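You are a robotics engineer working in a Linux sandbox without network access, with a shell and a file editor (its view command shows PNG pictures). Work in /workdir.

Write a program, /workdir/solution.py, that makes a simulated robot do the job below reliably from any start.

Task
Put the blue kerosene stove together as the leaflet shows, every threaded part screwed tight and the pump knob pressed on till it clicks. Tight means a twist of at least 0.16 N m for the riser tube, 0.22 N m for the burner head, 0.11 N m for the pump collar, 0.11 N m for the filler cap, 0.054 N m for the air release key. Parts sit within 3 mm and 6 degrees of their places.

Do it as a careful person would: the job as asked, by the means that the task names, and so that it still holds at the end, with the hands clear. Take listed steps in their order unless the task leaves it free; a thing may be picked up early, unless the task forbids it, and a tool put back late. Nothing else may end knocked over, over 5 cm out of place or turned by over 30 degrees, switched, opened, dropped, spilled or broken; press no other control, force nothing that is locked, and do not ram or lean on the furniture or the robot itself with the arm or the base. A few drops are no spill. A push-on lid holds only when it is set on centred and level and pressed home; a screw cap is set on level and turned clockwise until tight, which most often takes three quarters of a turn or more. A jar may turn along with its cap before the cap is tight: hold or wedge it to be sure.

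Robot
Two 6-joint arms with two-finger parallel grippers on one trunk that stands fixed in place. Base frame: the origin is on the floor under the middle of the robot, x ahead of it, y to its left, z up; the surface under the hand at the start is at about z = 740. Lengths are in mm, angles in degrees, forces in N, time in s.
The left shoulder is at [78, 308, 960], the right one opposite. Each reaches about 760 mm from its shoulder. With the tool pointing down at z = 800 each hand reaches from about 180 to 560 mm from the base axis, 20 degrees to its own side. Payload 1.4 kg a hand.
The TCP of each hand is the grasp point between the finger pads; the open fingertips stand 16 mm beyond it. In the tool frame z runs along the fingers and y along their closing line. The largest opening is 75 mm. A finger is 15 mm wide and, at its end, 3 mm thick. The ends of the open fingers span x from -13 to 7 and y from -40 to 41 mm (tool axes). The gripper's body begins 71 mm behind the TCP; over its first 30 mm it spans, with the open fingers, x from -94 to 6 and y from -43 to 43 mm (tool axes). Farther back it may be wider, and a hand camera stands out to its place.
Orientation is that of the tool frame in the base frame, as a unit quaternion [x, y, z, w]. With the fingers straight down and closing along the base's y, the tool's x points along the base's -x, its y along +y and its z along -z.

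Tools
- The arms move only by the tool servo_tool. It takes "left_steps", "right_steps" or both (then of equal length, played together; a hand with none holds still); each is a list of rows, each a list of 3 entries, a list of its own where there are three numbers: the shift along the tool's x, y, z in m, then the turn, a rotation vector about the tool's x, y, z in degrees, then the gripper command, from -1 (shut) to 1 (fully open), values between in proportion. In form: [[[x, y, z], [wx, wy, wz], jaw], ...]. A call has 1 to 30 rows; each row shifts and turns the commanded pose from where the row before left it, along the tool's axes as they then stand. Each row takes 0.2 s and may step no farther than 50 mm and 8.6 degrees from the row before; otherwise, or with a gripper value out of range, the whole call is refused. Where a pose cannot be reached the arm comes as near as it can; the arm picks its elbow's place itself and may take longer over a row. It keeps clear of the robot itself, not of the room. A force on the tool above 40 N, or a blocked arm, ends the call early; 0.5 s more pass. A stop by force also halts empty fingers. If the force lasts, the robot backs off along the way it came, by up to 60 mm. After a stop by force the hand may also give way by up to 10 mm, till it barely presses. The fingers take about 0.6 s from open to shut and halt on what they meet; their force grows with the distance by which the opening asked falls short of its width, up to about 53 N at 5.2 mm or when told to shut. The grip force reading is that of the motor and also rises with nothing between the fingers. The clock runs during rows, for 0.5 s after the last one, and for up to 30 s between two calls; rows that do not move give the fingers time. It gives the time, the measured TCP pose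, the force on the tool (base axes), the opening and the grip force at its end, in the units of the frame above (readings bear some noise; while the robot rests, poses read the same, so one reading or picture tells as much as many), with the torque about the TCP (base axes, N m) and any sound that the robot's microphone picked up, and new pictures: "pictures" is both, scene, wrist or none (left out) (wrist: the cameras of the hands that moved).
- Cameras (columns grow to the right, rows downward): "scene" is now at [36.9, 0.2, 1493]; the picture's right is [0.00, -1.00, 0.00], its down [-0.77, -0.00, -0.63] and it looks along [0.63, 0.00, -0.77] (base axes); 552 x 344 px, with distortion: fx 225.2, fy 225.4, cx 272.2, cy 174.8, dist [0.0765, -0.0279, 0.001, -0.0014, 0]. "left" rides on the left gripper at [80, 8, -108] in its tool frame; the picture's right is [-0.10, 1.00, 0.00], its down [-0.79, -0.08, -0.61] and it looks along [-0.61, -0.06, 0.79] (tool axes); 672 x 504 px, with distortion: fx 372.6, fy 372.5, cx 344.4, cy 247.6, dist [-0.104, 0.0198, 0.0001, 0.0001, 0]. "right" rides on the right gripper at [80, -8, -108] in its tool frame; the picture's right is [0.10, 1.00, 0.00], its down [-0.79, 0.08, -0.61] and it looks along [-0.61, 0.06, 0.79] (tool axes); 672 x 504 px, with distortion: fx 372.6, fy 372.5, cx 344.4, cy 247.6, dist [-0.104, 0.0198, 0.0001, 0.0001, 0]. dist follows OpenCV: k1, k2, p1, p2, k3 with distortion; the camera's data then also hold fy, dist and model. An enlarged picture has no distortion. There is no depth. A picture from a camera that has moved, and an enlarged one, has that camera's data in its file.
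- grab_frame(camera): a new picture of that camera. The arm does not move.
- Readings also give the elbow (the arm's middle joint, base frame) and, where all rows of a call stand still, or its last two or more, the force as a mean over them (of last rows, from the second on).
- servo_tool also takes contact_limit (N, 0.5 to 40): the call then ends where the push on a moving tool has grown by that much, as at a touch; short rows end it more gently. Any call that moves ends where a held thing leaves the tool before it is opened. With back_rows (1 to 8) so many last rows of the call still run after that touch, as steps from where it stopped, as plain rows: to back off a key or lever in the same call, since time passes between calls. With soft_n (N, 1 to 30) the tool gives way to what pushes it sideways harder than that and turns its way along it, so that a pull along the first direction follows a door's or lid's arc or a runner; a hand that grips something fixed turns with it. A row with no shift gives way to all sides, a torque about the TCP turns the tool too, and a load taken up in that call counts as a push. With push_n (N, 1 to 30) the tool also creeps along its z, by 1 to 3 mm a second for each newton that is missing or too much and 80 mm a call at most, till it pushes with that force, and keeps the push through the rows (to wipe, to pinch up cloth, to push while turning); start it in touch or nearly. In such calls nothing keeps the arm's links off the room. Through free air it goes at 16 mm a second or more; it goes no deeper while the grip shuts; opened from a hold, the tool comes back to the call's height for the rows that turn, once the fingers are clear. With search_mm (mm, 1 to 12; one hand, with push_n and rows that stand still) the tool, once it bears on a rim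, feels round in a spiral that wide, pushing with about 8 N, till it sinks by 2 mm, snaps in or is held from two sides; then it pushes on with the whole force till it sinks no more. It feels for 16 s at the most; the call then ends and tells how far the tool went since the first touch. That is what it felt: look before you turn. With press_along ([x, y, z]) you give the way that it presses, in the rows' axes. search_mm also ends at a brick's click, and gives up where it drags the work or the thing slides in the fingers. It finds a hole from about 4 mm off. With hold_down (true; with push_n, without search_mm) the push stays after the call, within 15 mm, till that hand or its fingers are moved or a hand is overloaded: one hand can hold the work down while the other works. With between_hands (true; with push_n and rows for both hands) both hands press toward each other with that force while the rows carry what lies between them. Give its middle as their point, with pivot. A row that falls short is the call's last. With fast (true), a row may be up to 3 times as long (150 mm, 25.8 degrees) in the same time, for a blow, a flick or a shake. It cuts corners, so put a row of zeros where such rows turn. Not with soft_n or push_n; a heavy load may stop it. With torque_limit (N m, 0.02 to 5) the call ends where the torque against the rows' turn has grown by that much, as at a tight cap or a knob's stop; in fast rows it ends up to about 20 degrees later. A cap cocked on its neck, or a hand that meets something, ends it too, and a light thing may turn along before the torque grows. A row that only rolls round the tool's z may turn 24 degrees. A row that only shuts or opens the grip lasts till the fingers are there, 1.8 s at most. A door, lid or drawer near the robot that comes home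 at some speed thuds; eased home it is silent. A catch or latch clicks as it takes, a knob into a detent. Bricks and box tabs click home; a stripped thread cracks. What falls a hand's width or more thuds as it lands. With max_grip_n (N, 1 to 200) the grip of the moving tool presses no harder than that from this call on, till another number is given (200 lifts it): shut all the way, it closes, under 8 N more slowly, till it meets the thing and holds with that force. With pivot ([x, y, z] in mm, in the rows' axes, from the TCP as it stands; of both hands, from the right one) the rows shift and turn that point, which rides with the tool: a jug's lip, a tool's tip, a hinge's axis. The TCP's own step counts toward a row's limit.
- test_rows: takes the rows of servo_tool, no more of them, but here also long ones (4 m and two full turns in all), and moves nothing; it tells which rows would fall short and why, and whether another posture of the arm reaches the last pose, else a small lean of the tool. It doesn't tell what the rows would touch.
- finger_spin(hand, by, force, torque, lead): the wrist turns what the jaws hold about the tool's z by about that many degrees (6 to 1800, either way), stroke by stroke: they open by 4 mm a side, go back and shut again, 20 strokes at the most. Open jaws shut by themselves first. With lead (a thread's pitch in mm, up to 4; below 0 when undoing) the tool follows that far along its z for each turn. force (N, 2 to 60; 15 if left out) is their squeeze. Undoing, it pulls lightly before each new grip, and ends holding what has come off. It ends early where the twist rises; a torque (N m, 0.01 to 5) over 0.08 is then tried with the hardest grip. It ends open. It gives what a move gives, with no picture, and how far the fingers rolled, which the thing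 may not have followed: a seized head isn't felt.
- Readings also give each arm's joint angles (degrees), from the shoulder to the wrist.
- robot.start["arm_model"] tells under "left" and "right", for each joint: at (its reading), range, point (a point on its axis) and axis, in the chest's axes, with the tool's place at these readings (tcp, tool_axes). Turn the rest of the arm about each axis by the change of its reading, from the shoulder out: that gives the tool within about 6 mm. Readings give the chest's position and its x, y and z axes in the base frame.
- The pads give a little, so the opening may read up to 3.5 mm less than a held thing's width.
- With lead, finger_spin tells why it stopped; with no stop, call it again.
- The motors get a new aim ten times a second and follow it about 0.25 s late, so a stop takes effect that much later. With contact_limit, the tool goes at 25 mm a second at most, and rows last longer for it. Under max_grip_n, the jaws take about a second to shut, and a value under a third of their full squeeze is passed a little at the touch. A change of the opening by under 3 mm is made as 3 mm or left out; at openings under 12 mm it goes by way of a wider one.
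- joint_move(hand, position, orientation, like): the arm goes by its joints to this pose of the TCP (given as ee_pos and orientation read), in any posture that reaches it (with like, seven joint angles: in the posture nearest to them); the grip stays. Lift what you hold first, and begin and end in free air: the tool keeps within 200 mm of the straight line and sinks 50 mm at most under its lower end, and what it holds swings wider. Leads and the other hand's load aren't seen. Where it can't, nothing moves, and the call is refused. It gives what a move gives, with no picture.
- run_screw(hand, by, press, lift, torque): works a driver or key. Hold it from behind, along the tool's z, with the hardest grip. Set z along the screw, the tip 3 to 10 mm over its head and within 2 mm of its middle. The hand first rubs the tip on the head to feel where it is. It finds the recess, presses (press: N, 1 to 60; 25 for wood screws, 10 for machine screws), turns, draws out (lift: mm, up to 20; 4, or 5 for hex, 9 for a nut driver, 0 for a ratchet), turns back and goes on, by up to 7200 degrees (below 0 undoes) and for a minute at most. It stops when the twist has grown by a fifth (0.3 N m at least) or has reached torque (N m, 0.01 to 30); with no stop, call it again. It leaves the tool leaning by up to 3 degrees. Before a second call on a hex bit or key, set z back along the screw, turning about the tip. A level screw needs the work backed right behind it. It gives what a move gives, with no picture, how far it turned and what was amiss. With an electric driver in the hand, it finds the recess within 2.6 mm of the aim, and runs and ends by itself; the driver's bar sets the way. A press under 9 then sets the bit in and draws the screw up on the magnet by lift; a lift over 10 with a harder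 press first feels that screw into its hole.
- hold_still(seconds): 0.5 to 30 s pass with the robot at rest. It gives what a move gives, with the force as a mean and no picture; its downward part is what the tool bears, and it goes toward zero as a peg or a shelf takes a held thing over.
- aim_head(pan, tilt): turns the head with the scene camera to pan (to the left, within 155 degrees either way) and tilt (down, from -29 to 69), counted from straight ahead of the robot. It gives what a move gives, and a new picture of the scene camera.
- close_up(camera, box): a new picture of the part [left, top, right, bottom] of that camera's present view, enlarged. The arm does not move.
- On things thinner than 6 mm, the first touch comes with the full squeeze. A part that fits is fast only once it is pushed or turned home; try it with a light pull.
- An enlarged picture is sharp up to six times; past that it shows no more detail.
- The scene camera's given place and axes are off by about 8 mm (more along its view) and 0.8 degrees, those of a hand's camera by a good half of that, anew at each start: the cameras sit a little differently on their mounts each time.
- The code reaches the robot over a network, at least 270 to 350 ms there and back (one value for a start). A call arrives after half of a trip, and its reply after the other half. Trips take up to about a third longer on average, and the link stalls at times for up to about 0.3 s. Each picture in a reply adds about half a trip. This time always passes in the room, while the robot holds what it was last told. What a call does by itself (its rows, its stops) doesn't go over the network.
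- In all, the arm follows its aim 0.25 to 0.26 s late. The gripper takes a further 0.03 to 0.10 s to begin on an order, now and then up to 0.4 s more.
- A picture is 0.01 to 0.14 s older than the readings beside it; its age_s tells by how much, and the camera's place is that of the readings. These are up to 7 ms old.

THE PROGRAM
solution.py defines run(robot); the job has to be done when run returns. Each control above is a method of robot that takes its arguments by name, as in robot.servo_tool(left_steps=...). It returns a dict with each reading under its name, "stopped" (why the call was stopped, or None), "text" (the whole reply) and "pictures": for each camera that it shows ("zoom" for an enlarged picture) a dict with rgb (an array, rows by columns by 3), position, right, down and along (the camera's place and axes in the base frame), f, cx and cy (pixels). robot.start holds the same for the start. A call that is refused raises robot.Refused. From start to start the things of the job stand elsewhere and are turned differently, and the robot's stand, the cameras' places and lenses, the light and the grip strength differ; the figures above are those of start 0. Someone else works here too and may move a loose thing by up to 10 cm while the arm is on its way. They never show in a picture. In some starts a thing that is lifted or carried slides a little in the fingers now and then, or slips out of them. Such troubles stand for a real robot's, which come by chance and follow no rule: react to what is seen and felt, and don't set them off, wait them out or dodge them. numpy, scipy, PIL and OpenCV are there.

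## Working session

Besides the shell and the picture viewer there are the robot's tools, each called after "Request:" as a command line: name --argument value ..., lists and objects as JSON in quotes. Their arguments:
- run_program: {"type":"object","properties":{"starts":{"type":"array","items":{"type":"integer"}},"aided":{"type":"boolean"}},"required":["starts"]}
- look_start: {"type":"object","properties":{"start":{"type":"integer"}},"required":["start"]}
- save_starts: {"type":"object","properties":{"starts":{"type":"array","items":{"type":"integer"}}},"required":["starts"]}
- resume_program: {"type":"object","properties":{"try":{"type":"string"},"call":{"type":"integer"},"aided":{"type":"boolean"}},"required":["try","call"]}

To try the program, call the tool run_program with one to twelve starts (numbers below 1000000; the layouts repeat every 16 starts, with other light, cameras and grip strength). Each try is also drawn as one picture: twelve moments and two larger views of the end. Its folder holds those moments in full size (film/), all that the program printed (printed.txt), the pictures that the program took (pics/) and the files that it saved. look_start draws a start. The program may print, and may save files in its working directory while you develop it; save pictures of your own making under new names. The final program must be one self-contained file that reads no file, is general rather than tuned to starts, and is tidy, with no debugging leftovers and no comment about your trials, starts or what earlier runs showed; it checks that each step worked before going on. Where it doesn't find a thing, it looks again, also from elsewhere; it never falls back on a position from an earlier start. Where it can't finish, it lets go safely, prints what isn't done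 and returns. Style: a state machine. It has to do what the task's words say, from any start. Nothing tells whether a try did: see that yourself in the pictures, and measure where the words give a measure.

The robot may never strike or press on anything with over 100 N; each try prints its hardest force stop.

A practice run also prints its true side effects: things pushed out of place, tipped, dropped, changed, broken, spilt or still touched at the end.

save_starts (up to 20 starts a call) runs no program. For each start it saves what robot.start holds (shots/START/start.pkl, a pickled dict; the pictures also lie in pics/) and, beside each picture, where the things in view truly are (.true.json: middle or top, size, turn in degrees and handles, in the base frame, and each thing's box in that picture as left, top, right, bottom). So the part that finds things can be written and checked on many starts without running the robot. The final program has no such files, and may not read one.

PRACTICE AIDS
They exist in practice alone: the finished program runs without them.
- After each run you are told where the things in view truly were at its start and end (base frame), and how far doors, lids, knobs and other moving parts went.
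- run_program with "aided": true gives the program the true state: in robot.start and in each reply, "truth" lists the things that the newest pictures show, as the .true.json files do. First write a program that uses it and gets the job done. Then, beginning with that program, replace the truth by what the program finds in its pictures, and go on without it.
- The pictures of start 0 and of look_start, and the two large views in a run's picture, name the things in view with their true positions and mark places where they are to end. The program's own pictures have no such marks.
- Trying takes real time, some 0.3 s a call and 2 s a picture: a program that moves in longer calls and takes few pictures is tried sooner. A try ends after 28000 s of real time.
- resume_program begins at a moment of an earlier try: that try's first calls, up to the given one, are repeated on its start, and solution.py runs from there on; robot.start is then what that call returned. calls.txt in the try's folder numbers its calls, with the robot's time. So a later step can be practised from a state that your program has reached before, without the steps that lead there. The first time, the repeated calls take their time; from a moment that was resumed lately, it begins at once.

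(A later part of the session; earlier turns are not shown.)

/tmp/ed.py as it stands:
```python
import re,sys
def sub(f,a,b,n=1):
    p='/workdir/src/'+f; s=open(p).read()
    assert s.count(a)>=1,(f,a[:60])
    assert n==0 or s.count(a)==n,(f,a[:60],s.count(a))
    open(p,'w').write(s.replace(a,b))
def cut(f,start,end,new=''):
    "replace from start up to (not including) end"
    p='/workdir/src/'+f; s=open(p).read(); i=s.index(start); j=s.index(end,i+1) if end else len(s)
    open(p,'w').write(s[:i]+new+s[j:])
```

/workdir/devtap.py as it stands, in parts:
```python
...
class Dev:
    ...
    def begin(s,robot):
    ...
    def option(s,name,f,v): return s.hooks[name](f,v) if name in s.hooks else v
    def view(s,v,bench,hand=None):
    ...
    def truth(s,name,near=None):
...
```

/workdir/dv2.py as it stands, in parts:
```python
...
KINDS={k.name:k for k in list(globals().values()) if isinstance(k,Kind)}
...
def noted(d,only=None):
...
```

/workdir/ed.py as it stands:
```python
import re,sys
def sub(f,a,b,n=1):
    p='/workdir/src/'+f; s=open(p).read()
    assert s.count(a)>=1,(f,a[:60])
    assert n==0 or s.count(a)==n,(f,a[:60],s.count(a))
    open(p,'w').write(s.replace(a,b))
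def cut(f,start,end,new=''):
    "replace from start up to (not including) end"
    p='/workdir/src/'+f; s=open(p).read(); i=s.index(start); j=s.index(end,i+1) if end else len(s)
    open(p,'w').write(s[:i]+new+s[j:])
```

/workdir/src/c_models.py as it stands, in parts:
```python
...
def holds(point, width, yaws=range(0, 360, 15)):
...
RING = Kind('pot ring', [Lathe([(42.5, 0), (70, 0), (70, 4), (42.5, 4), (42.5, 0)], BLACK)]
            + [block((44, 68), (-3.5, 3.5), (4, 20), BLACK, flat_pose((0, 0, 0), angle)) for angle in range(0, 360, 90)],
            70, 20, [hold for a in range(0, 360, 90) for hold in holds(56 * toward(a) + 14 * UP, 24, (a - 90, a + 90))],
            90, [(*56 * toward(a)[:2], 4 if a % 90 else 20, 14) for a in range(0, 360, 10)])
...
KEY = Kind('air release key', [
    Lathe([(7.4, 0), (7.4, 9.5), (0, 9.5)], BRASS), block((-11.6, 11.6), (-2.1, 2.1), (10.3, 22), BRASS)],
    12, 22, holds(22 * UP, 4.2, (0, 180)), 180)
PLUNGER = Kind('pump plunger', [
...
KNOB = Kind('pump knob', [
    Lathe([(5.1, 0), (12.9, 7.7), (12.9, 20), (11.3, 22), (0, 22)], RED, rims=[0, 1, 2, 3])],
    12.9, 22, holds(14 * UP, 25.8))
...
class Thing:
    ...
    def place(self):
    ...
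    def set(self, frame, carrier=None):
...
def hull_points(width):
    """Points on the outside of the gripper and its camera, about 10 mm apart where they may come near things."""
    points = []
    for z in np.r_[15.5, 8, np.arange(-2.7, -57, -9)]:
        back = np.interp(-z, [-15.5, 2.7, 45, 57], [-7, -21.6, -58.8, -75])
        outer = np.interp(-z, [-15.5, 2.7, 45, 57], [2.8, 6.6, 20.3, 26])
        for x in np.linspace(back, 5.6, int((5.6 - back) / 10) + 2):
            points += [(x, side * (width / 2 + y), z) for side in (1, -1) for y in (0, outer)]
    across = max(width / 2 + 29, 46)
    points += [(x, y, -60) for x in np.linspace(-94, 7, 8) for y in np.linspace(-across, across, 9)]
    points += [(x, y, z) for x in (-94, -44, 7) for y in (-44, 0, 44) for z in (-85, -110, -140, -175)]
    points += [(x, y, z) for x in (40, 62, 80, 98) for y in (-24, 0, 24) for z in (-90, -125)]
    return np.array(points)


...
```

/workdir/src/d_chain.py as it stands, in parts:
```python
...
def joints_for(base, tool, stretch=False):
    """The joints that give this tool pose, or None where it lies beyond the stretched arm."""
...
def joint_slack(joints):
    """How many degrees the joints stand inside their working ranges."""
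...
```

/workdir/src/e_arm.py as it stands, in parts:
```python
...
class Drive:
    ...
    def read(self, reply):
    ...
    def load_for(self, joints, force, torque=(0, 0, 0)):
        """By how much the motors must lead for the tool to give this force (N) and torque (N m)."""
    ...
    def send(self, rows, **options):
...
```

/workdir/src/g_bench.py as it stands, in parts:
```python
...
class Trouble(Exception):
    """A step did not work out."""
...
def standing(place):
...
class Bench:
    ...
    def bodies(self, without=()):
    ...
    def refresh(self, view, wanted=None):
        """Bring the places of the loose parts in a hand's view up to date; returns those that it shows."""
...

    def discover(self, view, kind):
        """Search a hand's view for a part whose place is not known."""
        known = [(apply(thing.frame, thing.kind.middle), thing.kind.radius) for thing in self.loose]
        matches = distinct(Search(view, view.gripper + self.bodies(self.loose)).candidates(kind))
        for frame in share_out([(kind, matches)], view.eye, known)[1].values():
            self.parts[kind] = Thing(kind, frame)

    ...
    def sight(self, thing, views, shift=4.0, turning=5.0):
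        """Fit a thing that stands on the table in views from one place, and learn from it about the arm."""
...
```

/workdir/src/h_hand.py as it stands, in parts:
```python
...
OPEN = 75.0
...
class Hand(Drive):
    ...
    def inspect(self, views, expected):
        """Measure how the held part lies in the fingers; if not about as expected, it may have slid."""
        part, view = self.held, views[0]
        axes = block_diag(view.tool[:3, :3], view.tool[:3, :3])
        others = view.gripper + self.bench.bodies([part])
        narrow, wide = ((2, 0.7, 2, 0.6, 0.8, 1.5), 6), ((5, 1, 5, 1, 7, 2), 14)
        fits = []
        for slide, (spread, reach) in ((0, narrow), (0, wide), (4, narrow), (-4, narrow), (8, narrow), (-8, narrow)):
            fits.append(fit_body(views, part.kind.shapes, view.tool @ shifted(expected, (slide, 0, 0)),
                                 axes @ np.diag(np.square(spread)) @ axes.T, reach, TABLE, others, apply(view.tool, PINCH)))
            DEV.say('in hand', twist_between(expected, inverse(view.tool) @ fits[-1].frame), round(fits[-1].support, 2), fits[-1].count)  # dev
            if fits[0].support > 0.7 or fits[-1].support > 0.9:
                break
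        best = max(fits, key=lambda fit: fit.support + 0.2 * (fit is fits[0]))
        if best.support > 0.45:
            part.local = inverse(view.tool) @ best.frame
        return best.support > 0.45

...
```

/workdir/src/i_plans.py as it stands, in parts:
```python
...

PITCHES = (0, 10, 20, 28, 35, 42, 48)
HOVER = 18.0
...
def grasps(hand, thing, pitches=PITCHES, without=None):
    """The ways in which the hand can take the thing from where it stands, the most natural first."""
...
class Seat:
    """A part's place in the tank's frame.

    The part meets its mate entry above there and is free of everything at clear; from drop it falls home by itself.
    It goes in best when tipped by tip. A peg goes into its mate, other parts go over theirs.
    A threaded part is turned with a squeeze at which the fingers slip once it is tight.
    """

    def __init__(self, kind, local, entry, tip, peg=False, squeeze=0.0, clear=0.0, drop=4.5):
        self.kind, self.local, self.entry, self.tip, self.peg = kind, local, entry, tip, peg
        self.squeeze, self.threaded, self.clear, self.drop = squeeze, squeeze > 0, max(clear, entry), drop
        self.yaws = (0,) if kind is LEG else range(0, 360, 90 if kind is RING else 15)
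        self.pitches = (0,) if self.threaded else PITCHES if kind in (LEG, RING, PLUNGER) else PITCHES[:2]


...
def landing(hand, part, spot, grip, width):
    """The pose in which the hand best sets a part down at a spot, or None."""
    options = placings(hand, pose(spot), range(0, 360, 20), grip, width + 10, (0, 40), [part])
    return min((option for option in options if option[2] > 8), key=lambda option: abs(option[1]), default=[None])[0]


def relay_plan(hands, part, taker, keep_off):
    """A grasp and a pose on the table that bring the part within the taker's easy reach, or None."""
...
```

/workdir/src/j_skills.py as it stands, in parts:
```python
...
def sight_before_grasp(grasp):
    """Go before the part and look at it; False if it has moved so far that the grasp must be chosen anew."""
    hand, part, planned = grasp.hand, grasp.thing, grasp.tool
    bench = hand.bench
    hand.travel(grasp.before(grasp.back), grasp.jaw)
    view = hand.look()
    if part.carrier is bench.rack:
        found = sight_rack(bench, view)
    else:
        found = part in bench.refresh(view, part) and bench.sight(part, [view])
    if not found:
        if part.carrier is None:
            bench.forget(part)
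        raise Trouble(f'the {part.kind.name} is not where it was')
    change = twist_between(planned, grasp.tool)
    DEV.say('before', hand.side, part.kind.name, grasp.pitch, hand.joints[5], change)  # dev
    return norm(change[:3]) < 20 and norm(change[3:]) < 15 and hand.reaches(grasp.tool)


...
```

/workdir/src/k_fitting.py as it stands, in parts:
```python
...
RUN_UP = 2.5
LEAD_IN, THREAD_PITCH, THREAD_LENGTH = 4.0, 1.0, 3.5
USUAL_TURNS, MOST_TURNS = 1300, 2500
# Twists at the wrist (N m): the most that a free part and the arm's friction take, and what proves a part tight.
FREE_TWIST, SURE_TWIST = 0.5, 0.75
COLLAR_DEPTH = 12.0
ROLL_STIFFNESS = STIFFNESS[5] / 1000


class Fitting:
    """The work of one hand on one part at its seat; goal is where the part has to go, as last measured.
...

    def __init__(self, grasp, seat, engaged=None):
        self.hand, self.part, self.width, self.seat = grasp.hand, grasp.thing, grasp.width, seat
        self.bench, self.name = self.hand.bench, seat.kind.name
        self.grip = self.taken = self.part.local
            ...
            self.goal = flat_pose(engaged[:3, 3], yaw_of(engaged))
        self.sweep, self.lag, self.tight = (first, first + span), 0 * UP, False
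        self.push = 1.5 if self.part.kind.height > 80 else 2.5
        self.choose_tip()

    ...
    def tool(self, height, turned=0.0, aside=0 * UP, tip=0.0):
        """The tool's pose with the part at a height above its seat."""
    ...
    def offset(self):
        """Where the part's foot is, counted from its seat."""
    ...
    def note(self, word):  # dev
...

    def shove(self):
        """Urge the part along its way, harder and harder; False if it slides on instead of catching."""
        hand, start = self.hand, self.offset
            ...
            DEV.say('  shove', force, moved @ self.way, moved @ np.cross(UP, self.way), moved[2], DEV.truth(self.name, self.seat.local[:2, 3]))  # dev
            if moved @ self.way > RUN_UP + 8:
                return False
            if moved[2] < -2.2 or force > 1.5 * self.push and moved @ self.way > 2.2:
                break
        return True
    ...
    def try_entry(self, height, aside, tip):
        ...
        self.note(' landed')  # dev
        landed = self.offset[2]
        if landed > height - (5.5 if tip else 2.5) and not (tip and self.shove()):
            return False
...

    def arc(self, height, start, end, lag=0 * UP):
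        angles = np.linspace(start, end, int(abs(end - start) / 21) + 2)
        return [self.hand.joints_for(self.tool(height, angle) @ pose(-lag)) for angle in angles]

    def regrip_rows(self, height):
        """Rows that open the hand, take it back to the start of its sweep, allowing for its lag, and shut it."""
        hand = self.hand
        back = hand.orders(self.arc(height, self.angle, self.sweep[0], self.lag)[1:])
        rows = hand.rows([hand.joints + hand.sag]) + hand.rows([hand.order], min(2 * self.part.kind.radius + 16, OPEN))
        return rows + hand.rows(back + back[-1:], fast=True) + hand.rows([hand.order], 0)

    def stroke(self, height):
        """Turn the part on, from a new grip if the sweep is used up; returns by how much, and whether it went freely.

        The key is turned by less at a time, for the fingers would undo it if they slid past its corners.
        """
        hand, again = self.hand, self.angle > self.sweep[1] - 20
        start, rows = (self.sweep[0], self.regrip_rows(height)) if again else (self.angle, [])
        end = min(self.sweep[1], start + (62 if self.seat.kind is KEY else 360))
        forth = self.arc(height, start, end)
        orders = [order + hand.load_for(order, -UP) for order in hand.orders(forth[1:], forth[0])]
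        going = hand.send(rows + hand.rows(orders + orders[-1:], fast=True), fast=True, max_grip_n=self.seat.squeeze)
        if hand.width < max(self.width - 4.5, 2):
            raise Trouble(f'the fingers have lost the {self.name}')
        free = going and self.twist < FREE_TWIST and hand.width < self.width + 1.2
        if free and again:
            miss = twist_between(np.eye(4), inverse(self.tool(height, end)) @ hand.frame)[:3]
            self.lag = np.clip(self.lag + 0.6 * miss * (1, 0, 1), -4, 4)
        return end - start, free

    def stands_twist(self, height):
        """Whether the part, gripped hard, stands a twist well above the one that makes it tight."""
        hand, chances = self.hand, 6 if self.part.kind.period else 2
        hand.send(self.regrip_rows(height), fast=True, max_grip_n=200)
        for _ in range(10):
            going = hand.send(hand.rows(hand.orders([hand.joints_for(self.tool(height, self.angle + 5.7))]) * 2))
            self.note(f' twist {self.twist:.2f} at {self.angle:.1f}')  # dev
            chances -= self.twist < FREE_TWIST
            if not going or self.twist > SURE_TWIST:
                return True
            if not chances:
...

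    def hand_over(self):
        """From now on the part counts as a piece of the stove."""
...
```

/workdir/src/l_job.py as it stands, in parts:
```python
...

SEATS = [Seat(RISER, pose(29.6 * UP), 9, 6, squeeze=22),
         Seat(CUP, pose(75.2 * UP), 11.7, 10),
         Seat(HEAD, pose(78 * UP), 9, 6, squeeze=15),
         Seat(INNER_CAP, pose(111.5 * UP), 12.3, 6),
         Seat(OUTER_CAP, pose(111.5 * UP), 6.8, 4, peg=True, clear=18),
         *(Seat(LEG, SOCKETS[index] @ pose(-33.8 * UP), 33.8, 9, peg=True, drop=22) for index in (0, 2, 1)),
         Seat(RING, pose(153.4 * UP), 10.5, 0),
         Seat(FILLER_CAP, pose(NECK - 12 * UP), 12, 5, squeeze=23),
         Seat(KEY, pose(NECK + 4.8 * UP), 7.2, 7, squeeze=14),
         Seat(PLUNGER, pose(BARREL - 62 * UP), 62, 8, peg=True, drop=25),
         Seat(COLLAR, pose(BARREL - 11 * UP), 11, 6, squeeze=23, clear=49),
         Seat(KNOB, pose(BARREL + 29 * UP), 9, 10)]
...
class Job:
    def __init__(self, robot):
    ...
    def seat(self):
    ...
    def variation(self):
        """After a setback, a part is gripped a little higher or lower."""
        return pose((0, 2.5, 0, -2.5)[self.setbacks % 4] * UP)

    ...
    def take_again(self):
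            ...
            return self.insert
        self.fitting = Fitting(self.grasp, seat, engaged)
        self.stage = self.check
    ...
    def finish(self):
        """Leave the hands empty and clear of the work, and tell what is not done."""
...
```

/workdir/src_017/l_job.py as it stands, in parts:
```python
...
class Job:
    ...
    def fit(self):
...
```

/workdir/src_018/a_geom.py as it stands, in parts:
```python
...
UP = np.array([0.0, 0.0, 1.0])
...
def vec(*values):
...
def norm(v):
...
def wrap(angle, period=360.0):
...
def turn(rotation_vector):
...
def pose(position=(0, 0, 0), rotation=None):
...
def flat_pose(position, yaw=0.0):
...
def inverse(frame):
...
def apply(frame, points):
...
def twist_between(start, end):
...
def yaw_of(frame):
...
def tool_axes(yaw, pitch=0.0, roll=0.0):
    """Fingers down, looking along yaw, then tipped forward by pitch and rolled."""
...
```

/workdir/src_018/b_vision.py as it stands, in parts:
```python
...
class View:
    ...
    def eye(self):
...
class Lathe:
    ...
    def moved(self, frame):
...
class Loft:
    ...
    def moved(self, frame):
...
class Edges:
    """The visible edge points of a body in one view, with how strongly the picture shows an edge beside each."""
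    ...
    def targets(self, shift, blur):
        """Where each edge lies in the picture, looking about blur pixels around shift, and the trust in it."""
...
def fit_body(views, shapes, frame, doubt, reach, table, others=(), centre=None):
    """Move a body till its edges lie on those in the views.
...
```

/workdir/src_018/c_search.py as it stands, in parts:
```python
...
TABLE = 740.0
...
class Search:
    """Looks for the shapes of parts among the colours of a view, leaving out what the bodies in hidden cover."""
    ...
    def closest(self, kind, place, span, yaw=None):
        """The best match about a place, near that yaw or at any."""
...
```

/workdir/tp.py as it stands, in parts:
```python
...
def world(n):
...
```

```bash
cd /workdir && grep -n "def tool_axes" -A8 src/a_geom.py; cat > far.py <<'E'
from tp import *
base=vec(60,-300,960)
H=hull_points(42); cam=H[:,0]>30; tips=H[:,2]>-20
for r in (674,700,720,734):
    P=vec(60+r,-300,754); res=[]
    for pitch in range(40,95,2):
      for az in range(-30,31,5):
        for roll in range(-115,116,5):
            ax=tool_axes(az,pitch)@turn([0,0,roll]); tool=pose(P,ax)@pose(-vec(-1,0,10))
            j=joints_for(base,tool)
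            if joint_slack(j)<0.5: continue
            z=apply(tool,H)[:,2]-740
            res.append((round(abs(math.degrees(math.asin(ax[2,1])))),round(z[cam].min()),round(z[~cam&~tips].min()),round(z[tips].min()),pitch,az,roll,j.round()))
    print('r',r,len(res))
    for lim in (10,20,30,40,50,60,90):
        c=[x for x in res if x[0]<=lim]
        if c: print('  ',max(c,key=lambda x:min(x[1],x[2],x[3]+12)))
E
python3 far.py
```

```text
94:def tool_axes(yaw, pitch=0.0, roll=0.0):
95-    """Fingers down, looking along yaw, then tipped forward by pitch and rolled."""
96-    return turn([0, 0, yaw]) @ turn([0, -pitch, 0]) @ TOOL_DOWN @ turn([0, 0, roll])
r 674 13770
   (0, 7, 30, 5, 48, -5, 0, array([ 1., 76., 45., 12., -4.,  4.]))
   (18, 7, 20, -2, 48, -20, 25, array([  2.,  75.,  46.,  13., -16.,  40.]))
   (28, 18, 16, -4, 46, -20, 40, array([  1.,  75.,  46.,  15., -15.,  55.]))
   (28, 18, 16, -4, 46, -20, 40, array([  1.,  75.,  46.,  15., -15.,  55.]))
   (28, 18, 16, -4, 46, -20, 40, array([  1.,  75.,  46.,  15., -15.,  55.]))
   (28, 18, 16, -4, 46, -20, 40, array([  1.,  75.,  46.,  15., -15.,  55.]))
   (28, 18, 16, -4, 46, -20, 40, array([  1.,  75.,  46.,  15., -15.,  55.]))
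r 700 10216
   (0, -12, 26, 5, 56, 0, 0, array([ 0., 78., 45.,  1., -0., -0.]))
   (0, -12, 26, 5, 56, 0, 0, array([ 0., 78., 45.,  1., -0., -0.]))
   (28, -4, 12, -5, 54, -15, 35, array([  1.,  78.,  45.,   4., -13.,  44.]))
   (37, 11, 9, -7, 52, -15, 50, array([ -0.,  78.,  45.,   6., -12.,  59.]))
   (43, 74, 9, -7, 44, -15, 100, array([ -1.,  78.,  46.,  13., -10., 110.]))
   (43, 74, 9, -7, 44, -15, 100, array([ -1.,  78.,  46.,  13., -10., 110.]))
   (43, 74, 9, -7, 44, -15, 100, array([ -1.,  78.,  46.,  13., -10., 110.]))
r 720 6570
   (0, -31, 22, 6, 64, 0, 0, array([  0.,  81.,  45., -10.,  -0.,  -0.]))
   (0, -31, 22, 6, 64, 0, 0, array([  0.,  81.,  45., -10.,  -0.,  -0.]))
   (30, -23, 7, -5, 62, -10, 35, array([-0., 81., 45., -8., -9., 40.]))
   (39, -16, 3, -8, 62, -20, 45, array([  2.,  81.,  46.,  -7., -19.,  56.]))
   (47, 7, 3, -9, 58, -15, 60, array([ -0.,  81.,  45.,  -3., -13.,  68.]))
   (54, 53, 5, -8, 54, -20, 90, array([  1.,  81.,  46.,   1., -17., 103.]))
   (54, 53, 5, -8, 54, -20, 90, array([  1.,  81.,  46.,   1., -17., 103.]))
r 734 3022
   (0, -49, 17, 6, 72, 0, 0, array([  0.,  85.,  45., -22.,  -0.,  -0.]))
   (0, -49, 17, 6, 72, 0, 0, array([  0.,  85.,  45., -22.,  -0.,  -0.]))
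   (28, -44, 3, -4, 70, -10, 30, array([  1.,  85.,  45., -19., -10.,  34.]))
   (37, -38, 0, -7, 70, -15, 40, array([  1.,  85.,  45., -19., -15.,  46.]))
   (49, -19, -3, -10, 68, -20, 55, array([  2.,  85.,  45., -16., -20.,  64.]))
   (60, 46, -2, -10, 60, -15, 95, array([ -0.,  84.,  45.,  -9., -13., 103.]))
   (62, 32, -1, -10, 62, -20, 85, array([  1.,  85.,  45., -10., -19.,  95.]))
```

```bash
cd /workdir && rm -rf src_021 && cp -r src src_021 && python3 - <<'E'
from ed import *
f='k_fitting.py'
cut(f,'LEAD_IN, THREAD_PITCH','ROLL_STIFFNESS',"""LEAD_IN, THREAD_PITCH, THREAD_LENGTH = 4.0, 1.0, 3.5
SPARE_TURNS = 1100
# Twists at the wrist (N m): the most that a free part and the arm's friction take in long and in short strokes,
# and what proves a part tight at once.
STROKE_TWIST, STEP_TWIST, SURE_TWIST = 0.5, 0.4, 0.72
COLLAR_DEPTH, ROD_PLAY = 12.0, 9.0
""")
sub(f,"def __init__(self, grasp, seat, engaged=None):","def __init__(self, grasp, seat, engaged=None, turned=0.0):")
sub(f,"""        self.sweep, self.lag, self.tight = (first, first + span), 0 * UP, False
""","""        self.sweep, self.lag, self.tight = (first, first + span), 0 * UP, False
        self.turned, self.reached = turned, 0.0
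""")
sub(f,'''    def shove(self):
        """Urge the part along its way, harder and harder; False if it slides on instead of catching."""''','''    def shove(self, play):
        """Urge the part along its way, harder and harder; False if it slides on instead of catching.

        A mate that has play goes along for that far.
        """''')
sub(f,"""            if moved @ self.way > RUN_UP + 8:
                return False
            if moved[2] < -2.2 or force > 1.5 * self.push and moved @ self.way > 2.2:""","""            if moved @ self.way > RUN_UP + 8 + play:
                return False
            if moved[2] < -2 or not play and force > 1.5 * self.push and moved @ self.way > 2.2:""")
sub(f,"""        landed = self.offset[2]
        if landed > height - (5.5 if tip else 2.5) and not (tip and self.shove()):""","""        landed, play = self.offset[2], ROD_PLAY * (height > self.seat.entry)
        if landed > height - (5.5 if tip else 2.5) and not (tip and self.shove(play)):""")
cut(f,'    def arc(self','    def hand_over','''    def arc(self, height, start, end, lag=0 * UP):
        """Joints for a turn about the part, slowing down at its end so that the arm does not swing past."""
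        steps = np.r_[0, np.ones(int(abs(end - start) / 21)), 0.6, 0.3, 0.1]
        angles = start + (end - start) * np.cumsum(steps) / steps.sum()
        return [self.hand.joints_for(self.tool(height, angle) @ pose(-lag)) for angle in angles]

    def regrip_rows(self, height):
        """Rows that open the hand, take it back as far as its sweep and the part's flats allow, and shut it."""
        hand, step = self.hand, self.part.kind.period or 1
        self.reached -= max((self.reached - self.sweep[0] + 1) // step, 0) * step
        back = hand.orders(self.arc(height, self.angle, self.reached, self.lag)[1:])
        rows = hand.rows([hand.joints + hand.sag]) + hand.rows([hand.order], min(2 * self.part.kind.radius + 16, OPEN))
        return rows + hand.rows(back + back[-1:], fast=True) + hand.rows([hand.order], 0)

    def check_grip(self):
        if self.hand.width < max(self.width - 4.5, 2):
            raise Trouble(f'the fingers have lost the {self.name}')

    def stroke(self, height, most):
        """Turn the part on with a light grip, a new one if the sweep is used up; True if it went freely."""
        hand, again = self.hand, self.reached > self.sweep[1] - 20
        rows = self.regrip_rows(height) if again else []
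        start, self.reached = self.reached, min(self.sweep[1], self.reached + most)
        forth = self.arc(height, start, self.reached)
        orders = [order + hand.load_for(order, -UP) for order in hand.orders(forth[1:], forth[0])]
        going = hand.send(rows + hand.rows(orders, fast=True), fast=True, max_grip_n=self.seat.squeeze)
        self.reached = self.reached if going else self.angle
        self.turned += max(self.reached - start, 10)
        self.note(f' stroke {self.turned:.0f} h {height:.1f} tw {self.twist:.2f} lag {self.lag.round(1)}')  # dev
        self.check_grip()
        free = going and self.twist < STROKE_TWIST and hand.width < self.width + 1.2
        if free and again:
            miss = twist_between(np.eye(4), inverse(self.tool(height, self.reached)) @ hand.frame)[:3]
            self.lag = np.clip(self.lag + 0.6 * miss * (1, 0, 1), -5, 5)
        return free

    def stands_twist(self, height):
        """Turn the part on in short steps with the hardest grip; True once it stands far more twist than it needs."""
        hand, resisted = self.hand, 0
        hand.send(self.regrip_rows(height), fast=True, max_grip_n=200)
        self.check_grip()
        for count in range(30):
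            start, late = self.angle, self.turned - self.seat.turns
            goal = self.tool(height, start + (7 if late < 80 else 14))
            going = hand.send(hand.rows(hand.orders([hand.joints_for(goal)]) * 2))
            self.reached, self.turned = self.angle, self.turned + max(self.angle - start, 3)
            self.note(f' twist {self.twist:.2f} at {self.turned:.0f}')  # dev
            resisted = resisted + 1 if self.twist > STEP_TWIST else 0
            if not going or self.twist > SURE_TWIST or resisted >= (2 if late > 25 else 4):
                return True
            if not resisted and (self.reached > self.sweep[1] - 14 or count and late < -40):
                break
        return False

    def screw(self):
        """Turn the part down its thread, in long strokes till it is nearly home and then in short ones.

        The key's wing forces the fingers apart once it is tight; they must not slide past its corners.
        """
        def sunk():
            return min(self.turned / 360 * THREAD_PITCH, THREAD_LENGTH)
        top, free = self.offset[2] + sunk(), not self.turned
        self.hand_over()
        while not self.tight:
            left = self.seat.turns - 10 - self.turned
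            if left < -SPARE_TURNS:
                raise Trouble(f'the {self.name} does not get tight')
            if self.seat.kind is KEY:
                self.stroke(top - sunk(), 62)
                self.tight = self.hand.width > self.width + 1.2
            elif free and left > 15:
                free = self.stroke(top - sunk(), left)
            else:
                self.tight, free = self.stands_twist(top - sunk()), True

''')
f='i_plans.py'
sub(f,"PITCHES = (0, 10, 20, 28, 35, 42, 48)","PITCHES = (0, 10, 20, 28, 35, 42, 48, 52)")
sub(f,"    A threaded part is turned with a squeeze at which the fingers slip once it is tight.","    A threaded part takes about turns degrees, with a squeeze at which the fingers slip once it is tight.")
sub(f,"peg=False, squeeze=0.0, clear=0.0","peg=False, turns=0, squeeze=0.0, clear=0.0")
sub(f,"        self.squeeze, self.threaded, self.clear, self.drop = squeeze, squeeze > 0, max(clear, entry), drop","""        self.turns, self.squeeze, self.threaded = turns, squeeze, turns > 0
        self.clear, self.drop = max(clear, entry), drop""")
f='l_job.py'
sub(f,"9, 6, squeeze=22","9, 6, turns=1440, squeeze=22"); sub(f,"9, 6, squeeze=15","9, 6, turns=1455, squeeze=15")
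sub(f,"12, 5, squeeze=23","12, 5, turns=1080, squeeze=23"); sub(f,"7.2, 7, squeeze=14","7.2, 7, turns=1080, squeeze=14"); sub(f,"11, 6, squeeze=23","11, 6, turns=1080, squeeze=23")
sub(f,"(0, 2.5, 0, -2.5)","(0, 3, 0, -3)")
sub(f,"Fitting(self.grasp, seat, engaged)","Fitting(self.grasp, seat, engaged, self.fitting.turned)")
f='c_models.py'
sub(f,"holds(22 * UP, 4.2","holds(23.8 * UP, 4.2")
sub(f,"    points += [(x, y, z) for x in (40, 62, 80, 98) for y in (-24, 0, 24) for z in (-90, -125)]","""    camera = ((40, -90), (40, -125), (66, -95), (91, -97), (108, -120), (84, -138))
    points += [(x, y, z) for x, z in camera for y in (-24, 0, 24)]""")
f='h_hand.py'
sub(f,"""        best = max(fits, key=lambda fit: fit.support + 0.2 * (fit is fits[0]))
""","""        best = max(fits, key=lambda fit: fit.support + 0.1 * (fit is fits[0])
                   - 0.012 * norm(twist_between(view.tool @ expected, fit.frame)))
""")
f='g_bench.py'
sub(f,"    def discover(self",'''    def align(self, view, part):
        """Turn a part with flats or lugs to where its edges show best."""
        kind, others = part.kind, view.gripper + self.bodies([part])
        frame = fit_body([view], kind.shapes, part.frame, [5, 5, 2, 1, 1, 5], 6, TABLE, others).frame

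        def clarity(yaw):
            edges = Edges(view, kind.shapes, frame @ flat_pose((0, 0, 0), yaw), others, TABLE, 3, 3)
            return edges.targets(np.zeros(len(edges.pixels)), 2.0)[1].mean() if len(edges.pixels) else 0
        yaw = max(kind.period * (np.arange(30) / 30 - 0.5), key=clarity)
        DEV.say('align', kind.name, yaw)  # dev
        part.set(standing([*part.place[:2], yaw_of(frame) + yaw]))

    def discover(self''')
f='j_skills.py'
sub(f,"""        found = part in bench.refresh(view, part) and bench.sight(part, [view])
""","""        found = part in bench.refresh(view, part)
        if found and part.kind in (RING, KEY):
            bench.align(view, part)
        found = found and bench.sight(part, [view])
""")
E
cat > t13.py <<'E'
from tp import *
for n in (13,15,9):
    b,L,Rr=world(n); k=b.parts[KNOB]
    g=grasps(Rr,k); print(n,[(x.pitch,Rr.joints_for(x.tool).round()) for x in g[:3]])
    p=relay_plan((L,Rr),k,Rr,np.zeros((0,4))); print(p and (p[0].pitch,p[1][:3,3]))
E
python3 t13.py; cat dv2.py | head -60
```

```text
13 [(52, array([ 1., 73., 53.,  2.,  7., -5.])), (52, array([ -1.,  77.,  45.,   9.,  20., -17.]))]
None
15 []
None
9 [(42, array([ 9., 68., 56., 14., -9., 10.])), (42, array([ 11.,  72.,  48.,  22., -20.,  24.])), (42, array([ 7., 68., 58., 13.,  2., -3.]))]
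(42, array([ 485., -450.,  740.]))
from dv import *
from k_fitting import *
import pickle,glob
KINDS={k.name:k for k in list(globals().values()) if isinstance(k,Kind)}
def loadd(d):
    out=[]
    with open(glob.glob(f'/workdir/runs/{d}')[0]+'/log.pkl','rb') as f:
        while True:
            try: out.append(pickle.load(f))
            except EOFError: return out
def noted(d,only=None):
    "views with the notes that follow them, by picture number"
    out={}; last=None; state=None
    for n,k,r in loadd(d):
        if 'truth' in r: state=r
        for c,p in r.get('pictures',{}).items(): last=p
        if n=='note:view' and (only is None or last['n'] in only):
            v=View(rgb(last)); v.frame=k['frame']; v.note=k; v.state=state; v.n=last['n']
            v.gripper=[(gripper_shapes(k['width']),k['tool'])] if k.get('tool') is not None else []
            v.things=[Thing(KINDS[a],b) for a,b in k['things']]; out[last['n']]=v
    return out
def overlay(v,things=None,s=1.0,crop=None,grip=True):
    things=v.things if things is None else things
    Es=[Edges(v,t.kind.shapes,t.frame,v.gripper+[(o.kind.shapes,o.frame) for o in things if o is not t],TABLE,4) for t in things]
    if grip and v.gripper: Es.append(Edges(v,finger_shapes(v.note['width']),v.note['tool'],[(o.kind.shapes,o.frame) for o in things],TABLE,4))
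    return draw(v,Es,s,crop=crop)
def side(ims,name='a',cols=None):
    cols=cols or len(ims); H=max(i.shape[0] for i in ims); W=max(i.shape[1] for i in ims)
    ims=[cv2.copyMakeBorder(i,0,H-i.shape[0],0,W-i.shape[1],0) for i in ims]; ims+=[ims[0]*0]*(-len(ims)%cols)
    cv2.imwrite(f'/workdir/v/{name}.png',np.vstack([np.hstack(ims[i:i+cols]) for i in range(0,len(ims),cols)]))
```

```bash
cd /workdir && python3 - <<'E'
from ed import *
sub('i_plans.py',"42, 48, 52)","42, 47, 51)")
sub('i_plans.py',"if option[2] > 8), key","if option[2] > 6), key")
E
python3 t13.py
cat > yawt2.py <<'E'
from dv2 import *
import re,time
class B(Bench):
    def __init__(s,things): s._t=things
    things=property(lambda s:s._t)
DEV.say=lambda *a:None
out=[]
for d in sorted(glob.glob('/workdir/runs/0[12][178]_start*')):
    d=d.split('/')[-1]
    try: L=open(f'/workdir/runs/{d}/dev.txt').read()
    except: continue
    want={int(m[1]):KINDS[m[2]] for m in re.finditer(r' p(\d+) sight (pot ring|air release key) ',L)}
    if not want: continue
    try: V=noted(d,set(want))
    except Exception as e: continue
    for n,v in V.items():
        k=want[n]; th=[t for t in v.things if t.kind is k]
        T=[t for t in v.state['truth'] if t['name']==k.name] if v.state else []
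        if not th or not T: continue
        s=Search(v,v.gripper); q,fr=s.closest(k,th[0].place,40); r=[]
        for wrong in (0,20,40,-30,80):
            th[0].set(flat_pose(fr[:3,3],T[0]['yaw']+wrong)); B(v.things).align(v,th[0]); r.append(round(wrap(yaw_of(th[0].frame)-T[0]['yaw'],k.period)))
        print(d[:3],d[-3:],n,k.name[:3],r)
E
python3 yawt2.py
```

```text
13 [(51, array([ 1., 74., 51.,  5.,  7., -5.]))]
(51, array([ 485., -435.,  740.]))
15 []
None
9 [(42, array([ 9., 68., 56., 14., -9., 10.])), (42, array([ 11.,  72.,  48.,  22., -20.,  24.])), (47, array([ 12.,  68.,  59.,  11., -23.,  23.]))]
(42, array([ 485., -450.,  740.]))
018 306 56 air [1, 1, 2, -1, 4]
018 306 57 air [2, 1, 5, 2, 5]
018 306 58 air [-1, 0, -1, -1, -2]
018 306 59 air [2, 0, 3, -1, 1]
018 306 60 air [2, 1, 1, 0, 1]
018 312 26 air [2, 3, 1, -1, 5]
018 312 27 air [-1, -4, -3, -5, -4]
018 312 28 air [0, -2, 0, 1, -1]
018 312 44 pot [-1, -1, 0, -2, 1]
018 312 60 air [0, -3, -1, 1, 2]
018 312 61 air [-1, -2, 1, -2, -4]
018 312 62 air [-1, 0, -3, 0, 1]
018 312 63 air [-1, -1, -8, 11, 8]
021 321 35 air [-4, -3, -2, -1, -4]
021 321 36 air [-3, -3, 0, -6, -1]
021 322 27 air [1, 0, -2, 3, 1]
021 322 43 pot [-1, 1, -1, -1, -1]
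021 322 44 pot [0, 0, 1, -1, -1]
021 323 41 pot [-1, -1, -1, 0, -1]
021 323 42 pot [0, 1, -1, 0, 0]
021 323 43 pot [0, -2, -1, -2, -1]
021 323 44 pot [0, 0, -1, -1, -1]
021 325 27 air [-1, -3, 0, 1, 3]
021 327 34 air [1, -1, -3, 1, -2]
021 327 35 air [-4, -6, -2, -5, -19]
021 328 27 air [0, 2, -4, -2, 2]
021 328 43 pot [0, 0, -2, -1, 1]
021 328 53 air [-1, -1, -1, -3, 1]
021 333 41 pot [-2, -1, -2, -3, -2]
```

```bash
cd /workdir && cat > xp3.py <<'E'
import traceback, devlog, os
GROUPS=[SEATS[:5],SEATS[5:9],SEATS[9:11],SEATS[11:]]
def verdict(f,v):
    t=DEV.truth(f.name,f.seat.local[:2,3])
    ok=t!='-' and norm(t[1]-f.seat.local[:2,3])<2.5 and t[2]<f.seat.local[2,3]+f.seat.entry-1.2
    DEV.say(' VERDICT',f.name,bool(v),'truly',bool(ok))
def run(robot):
    devlog.Log.limit=2500 if 'mock' not in os.getcwd() else 4000; robot=DEV.begin(robot); job=Job(robot)
    DEV.hooks.update(verdict=verdict)
    for _ in range(4):
        try:
            try: job.run()
            except Exception: DEV.say(traceback.format_exc())
            job.finish()
        except devlog.Cut: DEV.say('CUT'); break
        except Exception: DEV.say(traceback.format_exc())
        if not job.seats or job.stage not in (job.fetch,job.check): break
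        bad=next(g for g in GROUPS if job.seat in g); DEV.say('SKIP',job.seat.kind.name)
        job.seats=[s for s in job.seats if s not in bad]; job.setbacks=job.relays=0; job.stage=job.fetch
E
python3 build.py xp3.py; cat mock.py; nproc; free -g
```

```text
2454 lines
"kinematic stand-in for the robot with drawn pictures, to catch slips of the pen before a real run"
import sys,os,pickle,json,glob,runpy,time; sys.path[:0]=['/workdir','/workdir/src']
from l_job import *
class Refused(Exception): pass
COL=np.array([(40,45,55),(110,84,60),(45,75,125),(125,98,42),(130,128,120),(150,150,150),(40,38,36),(170,50,42),(50,50,48),(12,12,12),(70,50,40)],np.float32)
class Mock:
    Refused=Refused
    def __init__(s,n):
        s.start=pickle.load(open(f'/workdir/shots/{n%16}/start.pkl','rb')); s.t=0; s.pics=0; tr={}
        for f in glob.glob(f'/workdir/shots/{n%16}/pics/*.true.json'): tr.update({t['name']:t for t in json.load(open(f))['things']})
        t=tr['stove tank']; s.tank=Thing(TANK,standing([*(vec(*t['centre'])-68.3*toward(t['yaw']))[:2],t['yaw']]))
        t=tr['stove leg rack']; rk=flat_pose(vec(*t['centre'][:2],740)-12.4*toward(t['yaw']+90),t['yaw'])
        s.things=[s.tank,Thing(RACK,rk),Thing(PLUNGER,rk@RACK_PLUNGER)]+[Thing(LEG,rk@l) for l in RACK_LEGS]
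        for k in LOOSE_KINDS:
            t=tr.get(k.name,dict(centre=(450,-420),yaw=0)); s.things.append(Thing(k,flat_pose((*t['centre'][:2],740),t['yaw'])))
        s.r={k:v for k,v in s.start.items() if k!='pictures'}; s.T={h:read_pose(s.start,h) for h in SIDES}
        s.mount={h:inverse(s.T[h])@View(s.start['pictures'][h]).told for h in SIDES}; s.held={h:None for h in SIDES}; s.head=(0,50.7); s.spin=0
    def step(s,h,jaw):
        T=s.T[h]; w=37.5*(jaw+1)
        if s.held[h] and w>s.held[h][2]:
            t=s.held[h][0]; s.held[h]=None
            if t.place[2]<743: t.set(standing([*t.place[:2],yaw_of(t.frame)]))
            for seat in SEATS:
                F=s.tank.frame@seat.local
                if seat.kind is t.kind and norm(F[:3,3]-t.place)<14: t.set(flat_pose(F[:3,3],yaw_of(t.frame)))
        if not s.held[h] and w<1:
            P=apply(T,(0,0,8)); c=[(norm(apply(t.frame,f[:3,3])-P),t,wd) for t in s.things for f,wd in t.kind.holds]
            c+=[(norm(apply(s.tank.frame,p)-P),s.tank,w_) for p,w_ in ((SOCKETS[1][:3,3]-12*UP,17.5),(BARREL-7*UP,23))]
            d,t,wd=min(c,key=lambda x:x[0])
            if d<(30 if t is s.tank else 9): s.held[h]=(t,inverse(T)@t.frame,wd)
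        if s.held[h]:
            t,g,w=s.held[h]; w-=1.5
            if t is not s.tank or h=='left': t.set(T@g)
        s.r[h+'_grip_width']=w
    def servo_tool(s,fast=False,**k):
        n=0; s.r.pop('heard',None); s.grip=k.get('max_grip_n',getattr(s,'grip',200)); s.cam=getattr(s,'cam',False)
        for h,sg in SIDES.items():
            if len(k.get(h+'_steps',[]))>30: raise Refused('long')
            for sh,w,j in k.get(h+'_steps',[]):
                m=3 if fast else 1
                if norm(sh)>.05*m or norm(w)>8.6*m or abs(j)>1: raise Refused(str((sh,w,j)))
                s.C=getattr(s,'C',dict(s.T)); s.C[h]=s.C[h]@pose(np.array(sh)*1000,turn(w)); n=len(k[h+'_steps'])
                B=vec(59.9,300*sg-.1,960.1); q=joints_for(B,s.T[h],True); o=joints_for(B,s.C[h],True)-vec(0,0,-.5,.3,0,0)
                if s.held[h] and s.held[h][0] is s.tank: q=o
                else: q=np.clip(q,o-USUAL_FRICTION,o+USUAL_FRICTION)
                t=s.held[h] and s.held[h][0]
                if t and t is not s.tank and j==-1:
                    seat=min((x for x in SEATS if x.kind is t.kind),key=lambda x:norm((s.tank.frame@x.local)[:3,3]-t.place)); F=s.tank.frame@seat.local
                    if norm((F[:3,3]-t.place)[:2])<15:
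                        foot=apply(tool_at(B,q),s.held[h][1][:3,3]); floor=F[2,3]+(seat.entry-4.2 if seat.threaded else 0)
                        if t.kind is KNOB and foot[2]<floor-20: s.r['heard']='click'
                        if foot[2]<floor: q=joints_for(B,shifted(tool_at(B,q),(floor-foot[2])*UP),True)
                        d=(F[:3,3]-foot)*(1,1,0)
                        if foot[2]<F[2,3]+(37 if t.kind is COLLAR else seat.entry)-1 and norm(d)>2.5: q=joints_for(B,shifted(tool_at(B,q),d-2.5*unit(d)),True)
                        t.spin=getattr(t,'spin',0)+max(q[5]-joints_for(B,s.T[h],True)[5],0)
                        if t.spin>700 and seat.threaded: q[5]=min(q[5],max(joints_for(B,s.T[h],True)[5],o[5]-(3.5 if s.grip<100 else 6))); s.cam=t.kind is KEY
                s.T[h]=tool_at(B,q); s.step(h,j)
                if s.cam and j==-1: s.r[h+'_grip_width']=9
                if j>-1: s.cam=False
            q=joints_for(vec(59.9,300*sg-.1,960.1),s.T[h],True)*[-sg,1,1,1,sg,-sg]+[0,0,0,0,90,0]
            s.r[h+'_joint angles']=list(np.insert(q,2,0)); s.r[h+'_ee_pos']=list(s.T[h][:3,3]); s.r[h+'_orientation']=list(Rotation.from_matrix(s.T[h][:3,:3]).as_quat())
        s.t+=.85+.2*n; assert s.t<2500; s.r['time_s']=round(s.t,1); s.r["left_wrist_force"]=s.r["right_wrist_force"]=[0,0,0]; s.r["stopped"]=None; s.r['text']=''; return dict(s.r)
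    def finger_spin(s,**k): return s.servo_tool()
    def test_rows(s,**k): return {"text":"","pictures":{}}
    def joint_move(s,hand,position,orientation,like=None):
        s.C=getattr(s,'C',dict(s.T)); s.C[hand]=s.T[hand]=pose(position,Rotation.from_quat(orientation).as_matrix()); return s.servo_tool()
    def picture(s,camera,box=None):
        s.t+=.5; s.pics+=1; p=dict(s.start['pictures'][camera])
        F=s.T[camera]@s.mount[camera] if camera in SIDES else pose(p['position'],turn([0,0,s.head[0]])@turn([0,s.head[1],0])@np.array([[0,0,1],[-1,0,0],[0,-1,0]]))
        p.update(position=F[:3,3],right=F[:3,0],down=F[:3,1],along=F[:3,2]); H,W=p['rgb'].shape[:2]
        if box:
            m=W/(box[2]-box[0]); p.update(f=p['f']*m,fy=p['f']*m,cx=(p['cx']-box[0])*m,cy=(p['cy']-box[1])*m,dist=[0]*5)
        v=View(p); rays=v.rays(np.stack(np.meshgrid(np.arange(W),np.arange(H)),-1))
        d,m=cast([(t.kind.shapes,t.frame) for t in s.things]+([(gripper_shapes(s.r[camera+'_grip_width']),s.T[camera])] if camera in SIDES else []),v.eye,rays,TABLE)
        P=(rays*np.minimum(d,3000)[:,None]).reshape(H,W,3); n=unit(np.cross(np.gradient(P,axis=0),np.gradient(P,axis=1)))
        p['rgb']=np.clip(COL[m].reshape(H,W,3)*(0.8+0.3*n@unit(vec(-.3,.4,1)))[...,None],0,255).astype(np.uint8); return p
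    def aim_head(s,pan,tilt): s.head=pan,tilt; return dict(s.r,pictures={'scene':s.picture('scene')})
    def grab_frame(s,camera): return {'pictures':{camera:s.picture(camera)}}
    def close_up(s,camera,box): return {'pictures':{'zoom':s.picture(camera,box)}}
for n in map(int,sys.argv[1:]):
    d=f'/workdir/runs/mock_start{n}'; os.system(f'rm -rf {d}'); os.makedirs(d); os.chdir(d); m=Mock(n); t=time.process_time()
    runpy.run_path('/workdir/solution.py')['run'](m); sys.stdout=sys.__stdout__; print(n,'sim',round(m.t),'pics',m.pics,'cpu',round(time.process_time()-t))
2
               total        used        free      shared  buff/cache   available
Mem:               3           0           3           0           0           3
Swap:              0           0           0
```

```bash
cd /workdir && sed -i 's/if t.spin>700 and seat.threaded/if t.spin>(700 if t.kind is RISER else seat.turns) and seat.threaded/' mock.py && (timeout 560 python3 mock.py 0 > m0.txt 2>&1 & timeout 560 python3 mock.py 13 > m13.txt 2>&1; wait); tail -3 m0.txt m13.txt; for s in 0 13; do grep "=====\|SETBACK\|Trace\|Error\|twist\|SKIP\|CUT" runs/mock_start$s/dev.txt | cut -c1-60 | tr '\n' '|' | sed 's/c[0-9]* p[0-9]* //g' | cut -c1-2500; echo; done
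```

```text
203s ===== riser tube|274s  twist 1.05 at 798 [1.7 3.2 3.1] .89 23.9 -|278s ===== priming cup|315s ===== burner head|411s  twist 0.14 at 1452 [-.28 .63 1.3] .25 48.7 -|412s  twist 0.14 at 1458 [-.23 .61 1.3] .25 48.7 -|413s  twist 0.14 at 1465 [-.21 .60 1.3] .25 48.7 -|414s  twist 0.14 at 1471 [-.29 .66 1.3] .24 48.7 -|416s  twist 0.14 at 1478 [-.51 .83 1.3] .24 48.7 -|417s  twist 0.14 at 1484 [-.60 .90 1.3] .24 48.7 -|418s  twist 0.14 at 1490 [-.56 .86 1.3] .23 48.7 -|420s  twist 0.14 at 1497 [-.53 .82 1.3] .23 48.7 -|421s  twist 0.14 at 1503 [-.51 .79 1.3] .23 48.7 -|422s  twist 0.14 at 1510 [-.49 .75 1.3] .23 48.7 -|423s  twist 0.14 at 1516 [-.48 .71 1.3] .23 48.7 -|424s  twist 0.14 at 1523 [-.47 .68 1.3] .23 48.7 -|426s  twist 0.14 at 1529 [-.47 .64 1.3] .23 48.7 -|427s  twist 1.05 at 1532 [3.3 -.26 1.3] .23 48.7 -|432s ===== inner burner cap|469s ===== outer burner cap|514s ===== leg|553s ===== leg|597s ===== leg|634s ===== pot ring|668s ===== filler cap|749s  twist 0.16 at 1077 [-1.0 -.06 7.0] .58 31.5 -|750s  twist 0.16 at 1084 [-.32 .63 7.0] .44 31.5 -|752s  twist 0.14 at 1090 [-.35 .98 7.0] .41 31.5 -|753s  twist 0.14 at 1097 [-.44 1.1 7.0] .38 31.5 -|754s  twist 0.14 at 1104 [-.49 1.0 7.0] .35 31.5 -|755s  twist 0.14 at 1111 [-.45 .91 7.0] .32 31.5 -|756s  twist 0.14 at 1117 [-.42 .78 7.0] .30 31.5 -|758s  twist 0.14 at 1124 [-.38 .66 7.0] .28 31.5 -|759s  twist 0.14 at 1131 [-.36 .54 7.0] .26 31.5 -|760s  twist 0.14 at 1138 [-.33 .44 7.0] .25 31.5 -|762s  twist 0.14 at 1144 [-.31 .34 7.0] .24 31.5 -|763s  twist 0.13 at 1151 [.04 .61 7.0] .17 31.5 -|764s  twist 0.12 at 1158 [.41 .89 7.0] .12 31.5 -|765s  twist 0.09 at 1165 [-1.5 .25 7.1] .48 31.5 -|767s  twist 1.05 at 1173 [1.5 -1.9 7.0] .58 31.5 -|772s ===== air release key|874s ===== pump plunger|922s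 ===== pump collar|1019s  twist 0.15 at 1077 [-.28 .30 5.3] .28 30.5 -|1020s  twist 0.14 at 1083 [-.10 .74 5.3] .19 30.5 -|1021s  twist 0.14 at 1090 [-.08 .51 5.3] .15 30.5 -|1023s  twist 0.14 at 1097 [-.11 .52 5.3] .12 30.5 -|1024s  twist 0.14 at 1103 [-.04 .36 5.3] .10 30.5 -|1025s  twist 0.14 at 1110 [-.07 .35 5.3] .09 30.5 -|1026s  twist 0.14 at 1116 [-.01 .21 5.3] .10 30.5 -|1028s  twist 0.14 at 1123 [.03 .09 5.3] .12 30.5 -|1029s  twist 0.14 at 1129 [.05 -.02 5.3] .13 30.5 -|1030s  twist 0.14 at 1136 [.07 -.12 5.3] .15 30.5 -|1031s  twist 0.14 at 1143 [.07 -.21 5.3] .16 30.5 -|1033s  twist 0.14 at 1149 [.06 -.28 5.3] .17 30.5 -|1034s  twist 1.05 at 1152 [3.6 -1.8 5.3] .15 30.5 -|1039s ===== p

185s ===== riser tube|254s  twist 1.05 at 798 [1.0 3.1 2.8] 1.3 23.9 -|259s ===== priming cup|296s ===== burner head|392s  twist 0.14 at 1452 [-.61 .62 1.3] .32 48.7 -|393s  twist 0.14 at 1458 [-.52 .58 1.3] .30 48.7 -|394s  twist 0.14 at 1465 [-.49 .58 1.3] .28 48.7 -|396s  twist 0.14 at 1471 [-.48 .59 1.3] .27 48.7 -|397s  twist 0.14 at 1478 [-.65 .73 1.3] .25 48.7 -|398s  twist 0.14 at 1485 [-.65 .74 1.3] .24 48.7 -|399s  twist 0.14 at 1491 [-.59 .70 1.3] .22 48.7 -|400s  twist 0.14 at 1498 [-.53 .66 1.3] .21 48.7 -|402s  twist 0.14 at 1504 [-.48 .62 1.3] .20 48.7 -|403s  twist 0.14 at 1511 [-.44 .58 1.3] .19 48.7 -|404s  twist 0.14 at 1517 [-.40 .54 1.3] .19 48.7 -|406s  twist 0.14 at 1524 [-.38 .50 1.3] .18 48.7 -|407s  twist 0.14 at 1530 [-.37 .47 1.3] .18 48.7 -|408s  twist 1.05 at 1533 [3.4 -.43 1.3] .18 48.7 -|413s ===== inner burner cap|452s ===== outer burner cap|486s ===== leg|534s ===== leg|577s ===== leg|615s ===== pot ring|647s ===== filler cap|725s  twist 0.14 at 1077 [-.67 -.35 7.3] .40 31.5 -|726s  twist 0.14 at 1084 [.27 .61 7.3] .18 31.5 -|728s  twist 0.14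 at 1090 [.34 .66 7.3] .16 31.5 -|729s  twist 0.14 at 1097 [.22 .72 7.3] .15 31.5 -|730s  twist 0.14 at 1104 [.23 .63 7.3] .14 31.5 -|731s  twist 0.14 at 1110 [.23 .55 7.3] .13 31.5 -|733s  twist 0.14 at 1117 [.24 .47 7.3] .13 31.5 -|734s  twist 0.14 at 1124 [.24 .39 7.3] .12 31.5 -|735s  twist 0.12 at 1131 [.16 .68 7.3] .09 31.5 -|736s  twist 0.10 at 1138 [.13 1.0 7.3] .08 31.5 -|738s  twist 0.08 at 1144 [.16 1.4 7.3] .12 31.5 -|739s  twist 0.06 at 1151 [.26 1.9 7.3] .18 31.5 -|740s  twist 0.05 at 1158 [.35 2.1 7.3] .22 31.5 -|741s  twist 0.03 at 1165 [-1.5 1.3 7.3] .44 31.5 -|743s  twist 1.05 at 1174 [1.7 -.99 7.3] .65 31.5 -|748s ===== air release key|748s SETBACK Trouble('the air release key is out of|751s ===== air release key|751s SETBACK Trouble('the air release key is out of|753s ===== air release key|753s SETBACK Trouble('the air release key is out of|755s ===== air release key|755s SETBACK Trouble('the air release key is out of|757s ===== air release key|757s SETBACK Trouble('the air release key is out of|759s ===== air release key|759s SETBACK Trouble('the air release key is out of|761s ===== air release key|761s SETBACK Trouble('the air release key is out of|765s SKIP air release key|765s ===== pump plunger|809s ===== pump collar|904s  twist 0.14 at 1076 [-.09 .33 5.4] .15 30.5 -|905s  twist 0.14 at 1083 [.14 .31 5.4] .11 30.5 -|907s  twist 0.14 at 1089 [.21 .16 5.4] .10 30
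tail: option used in invalid context -- 3
```

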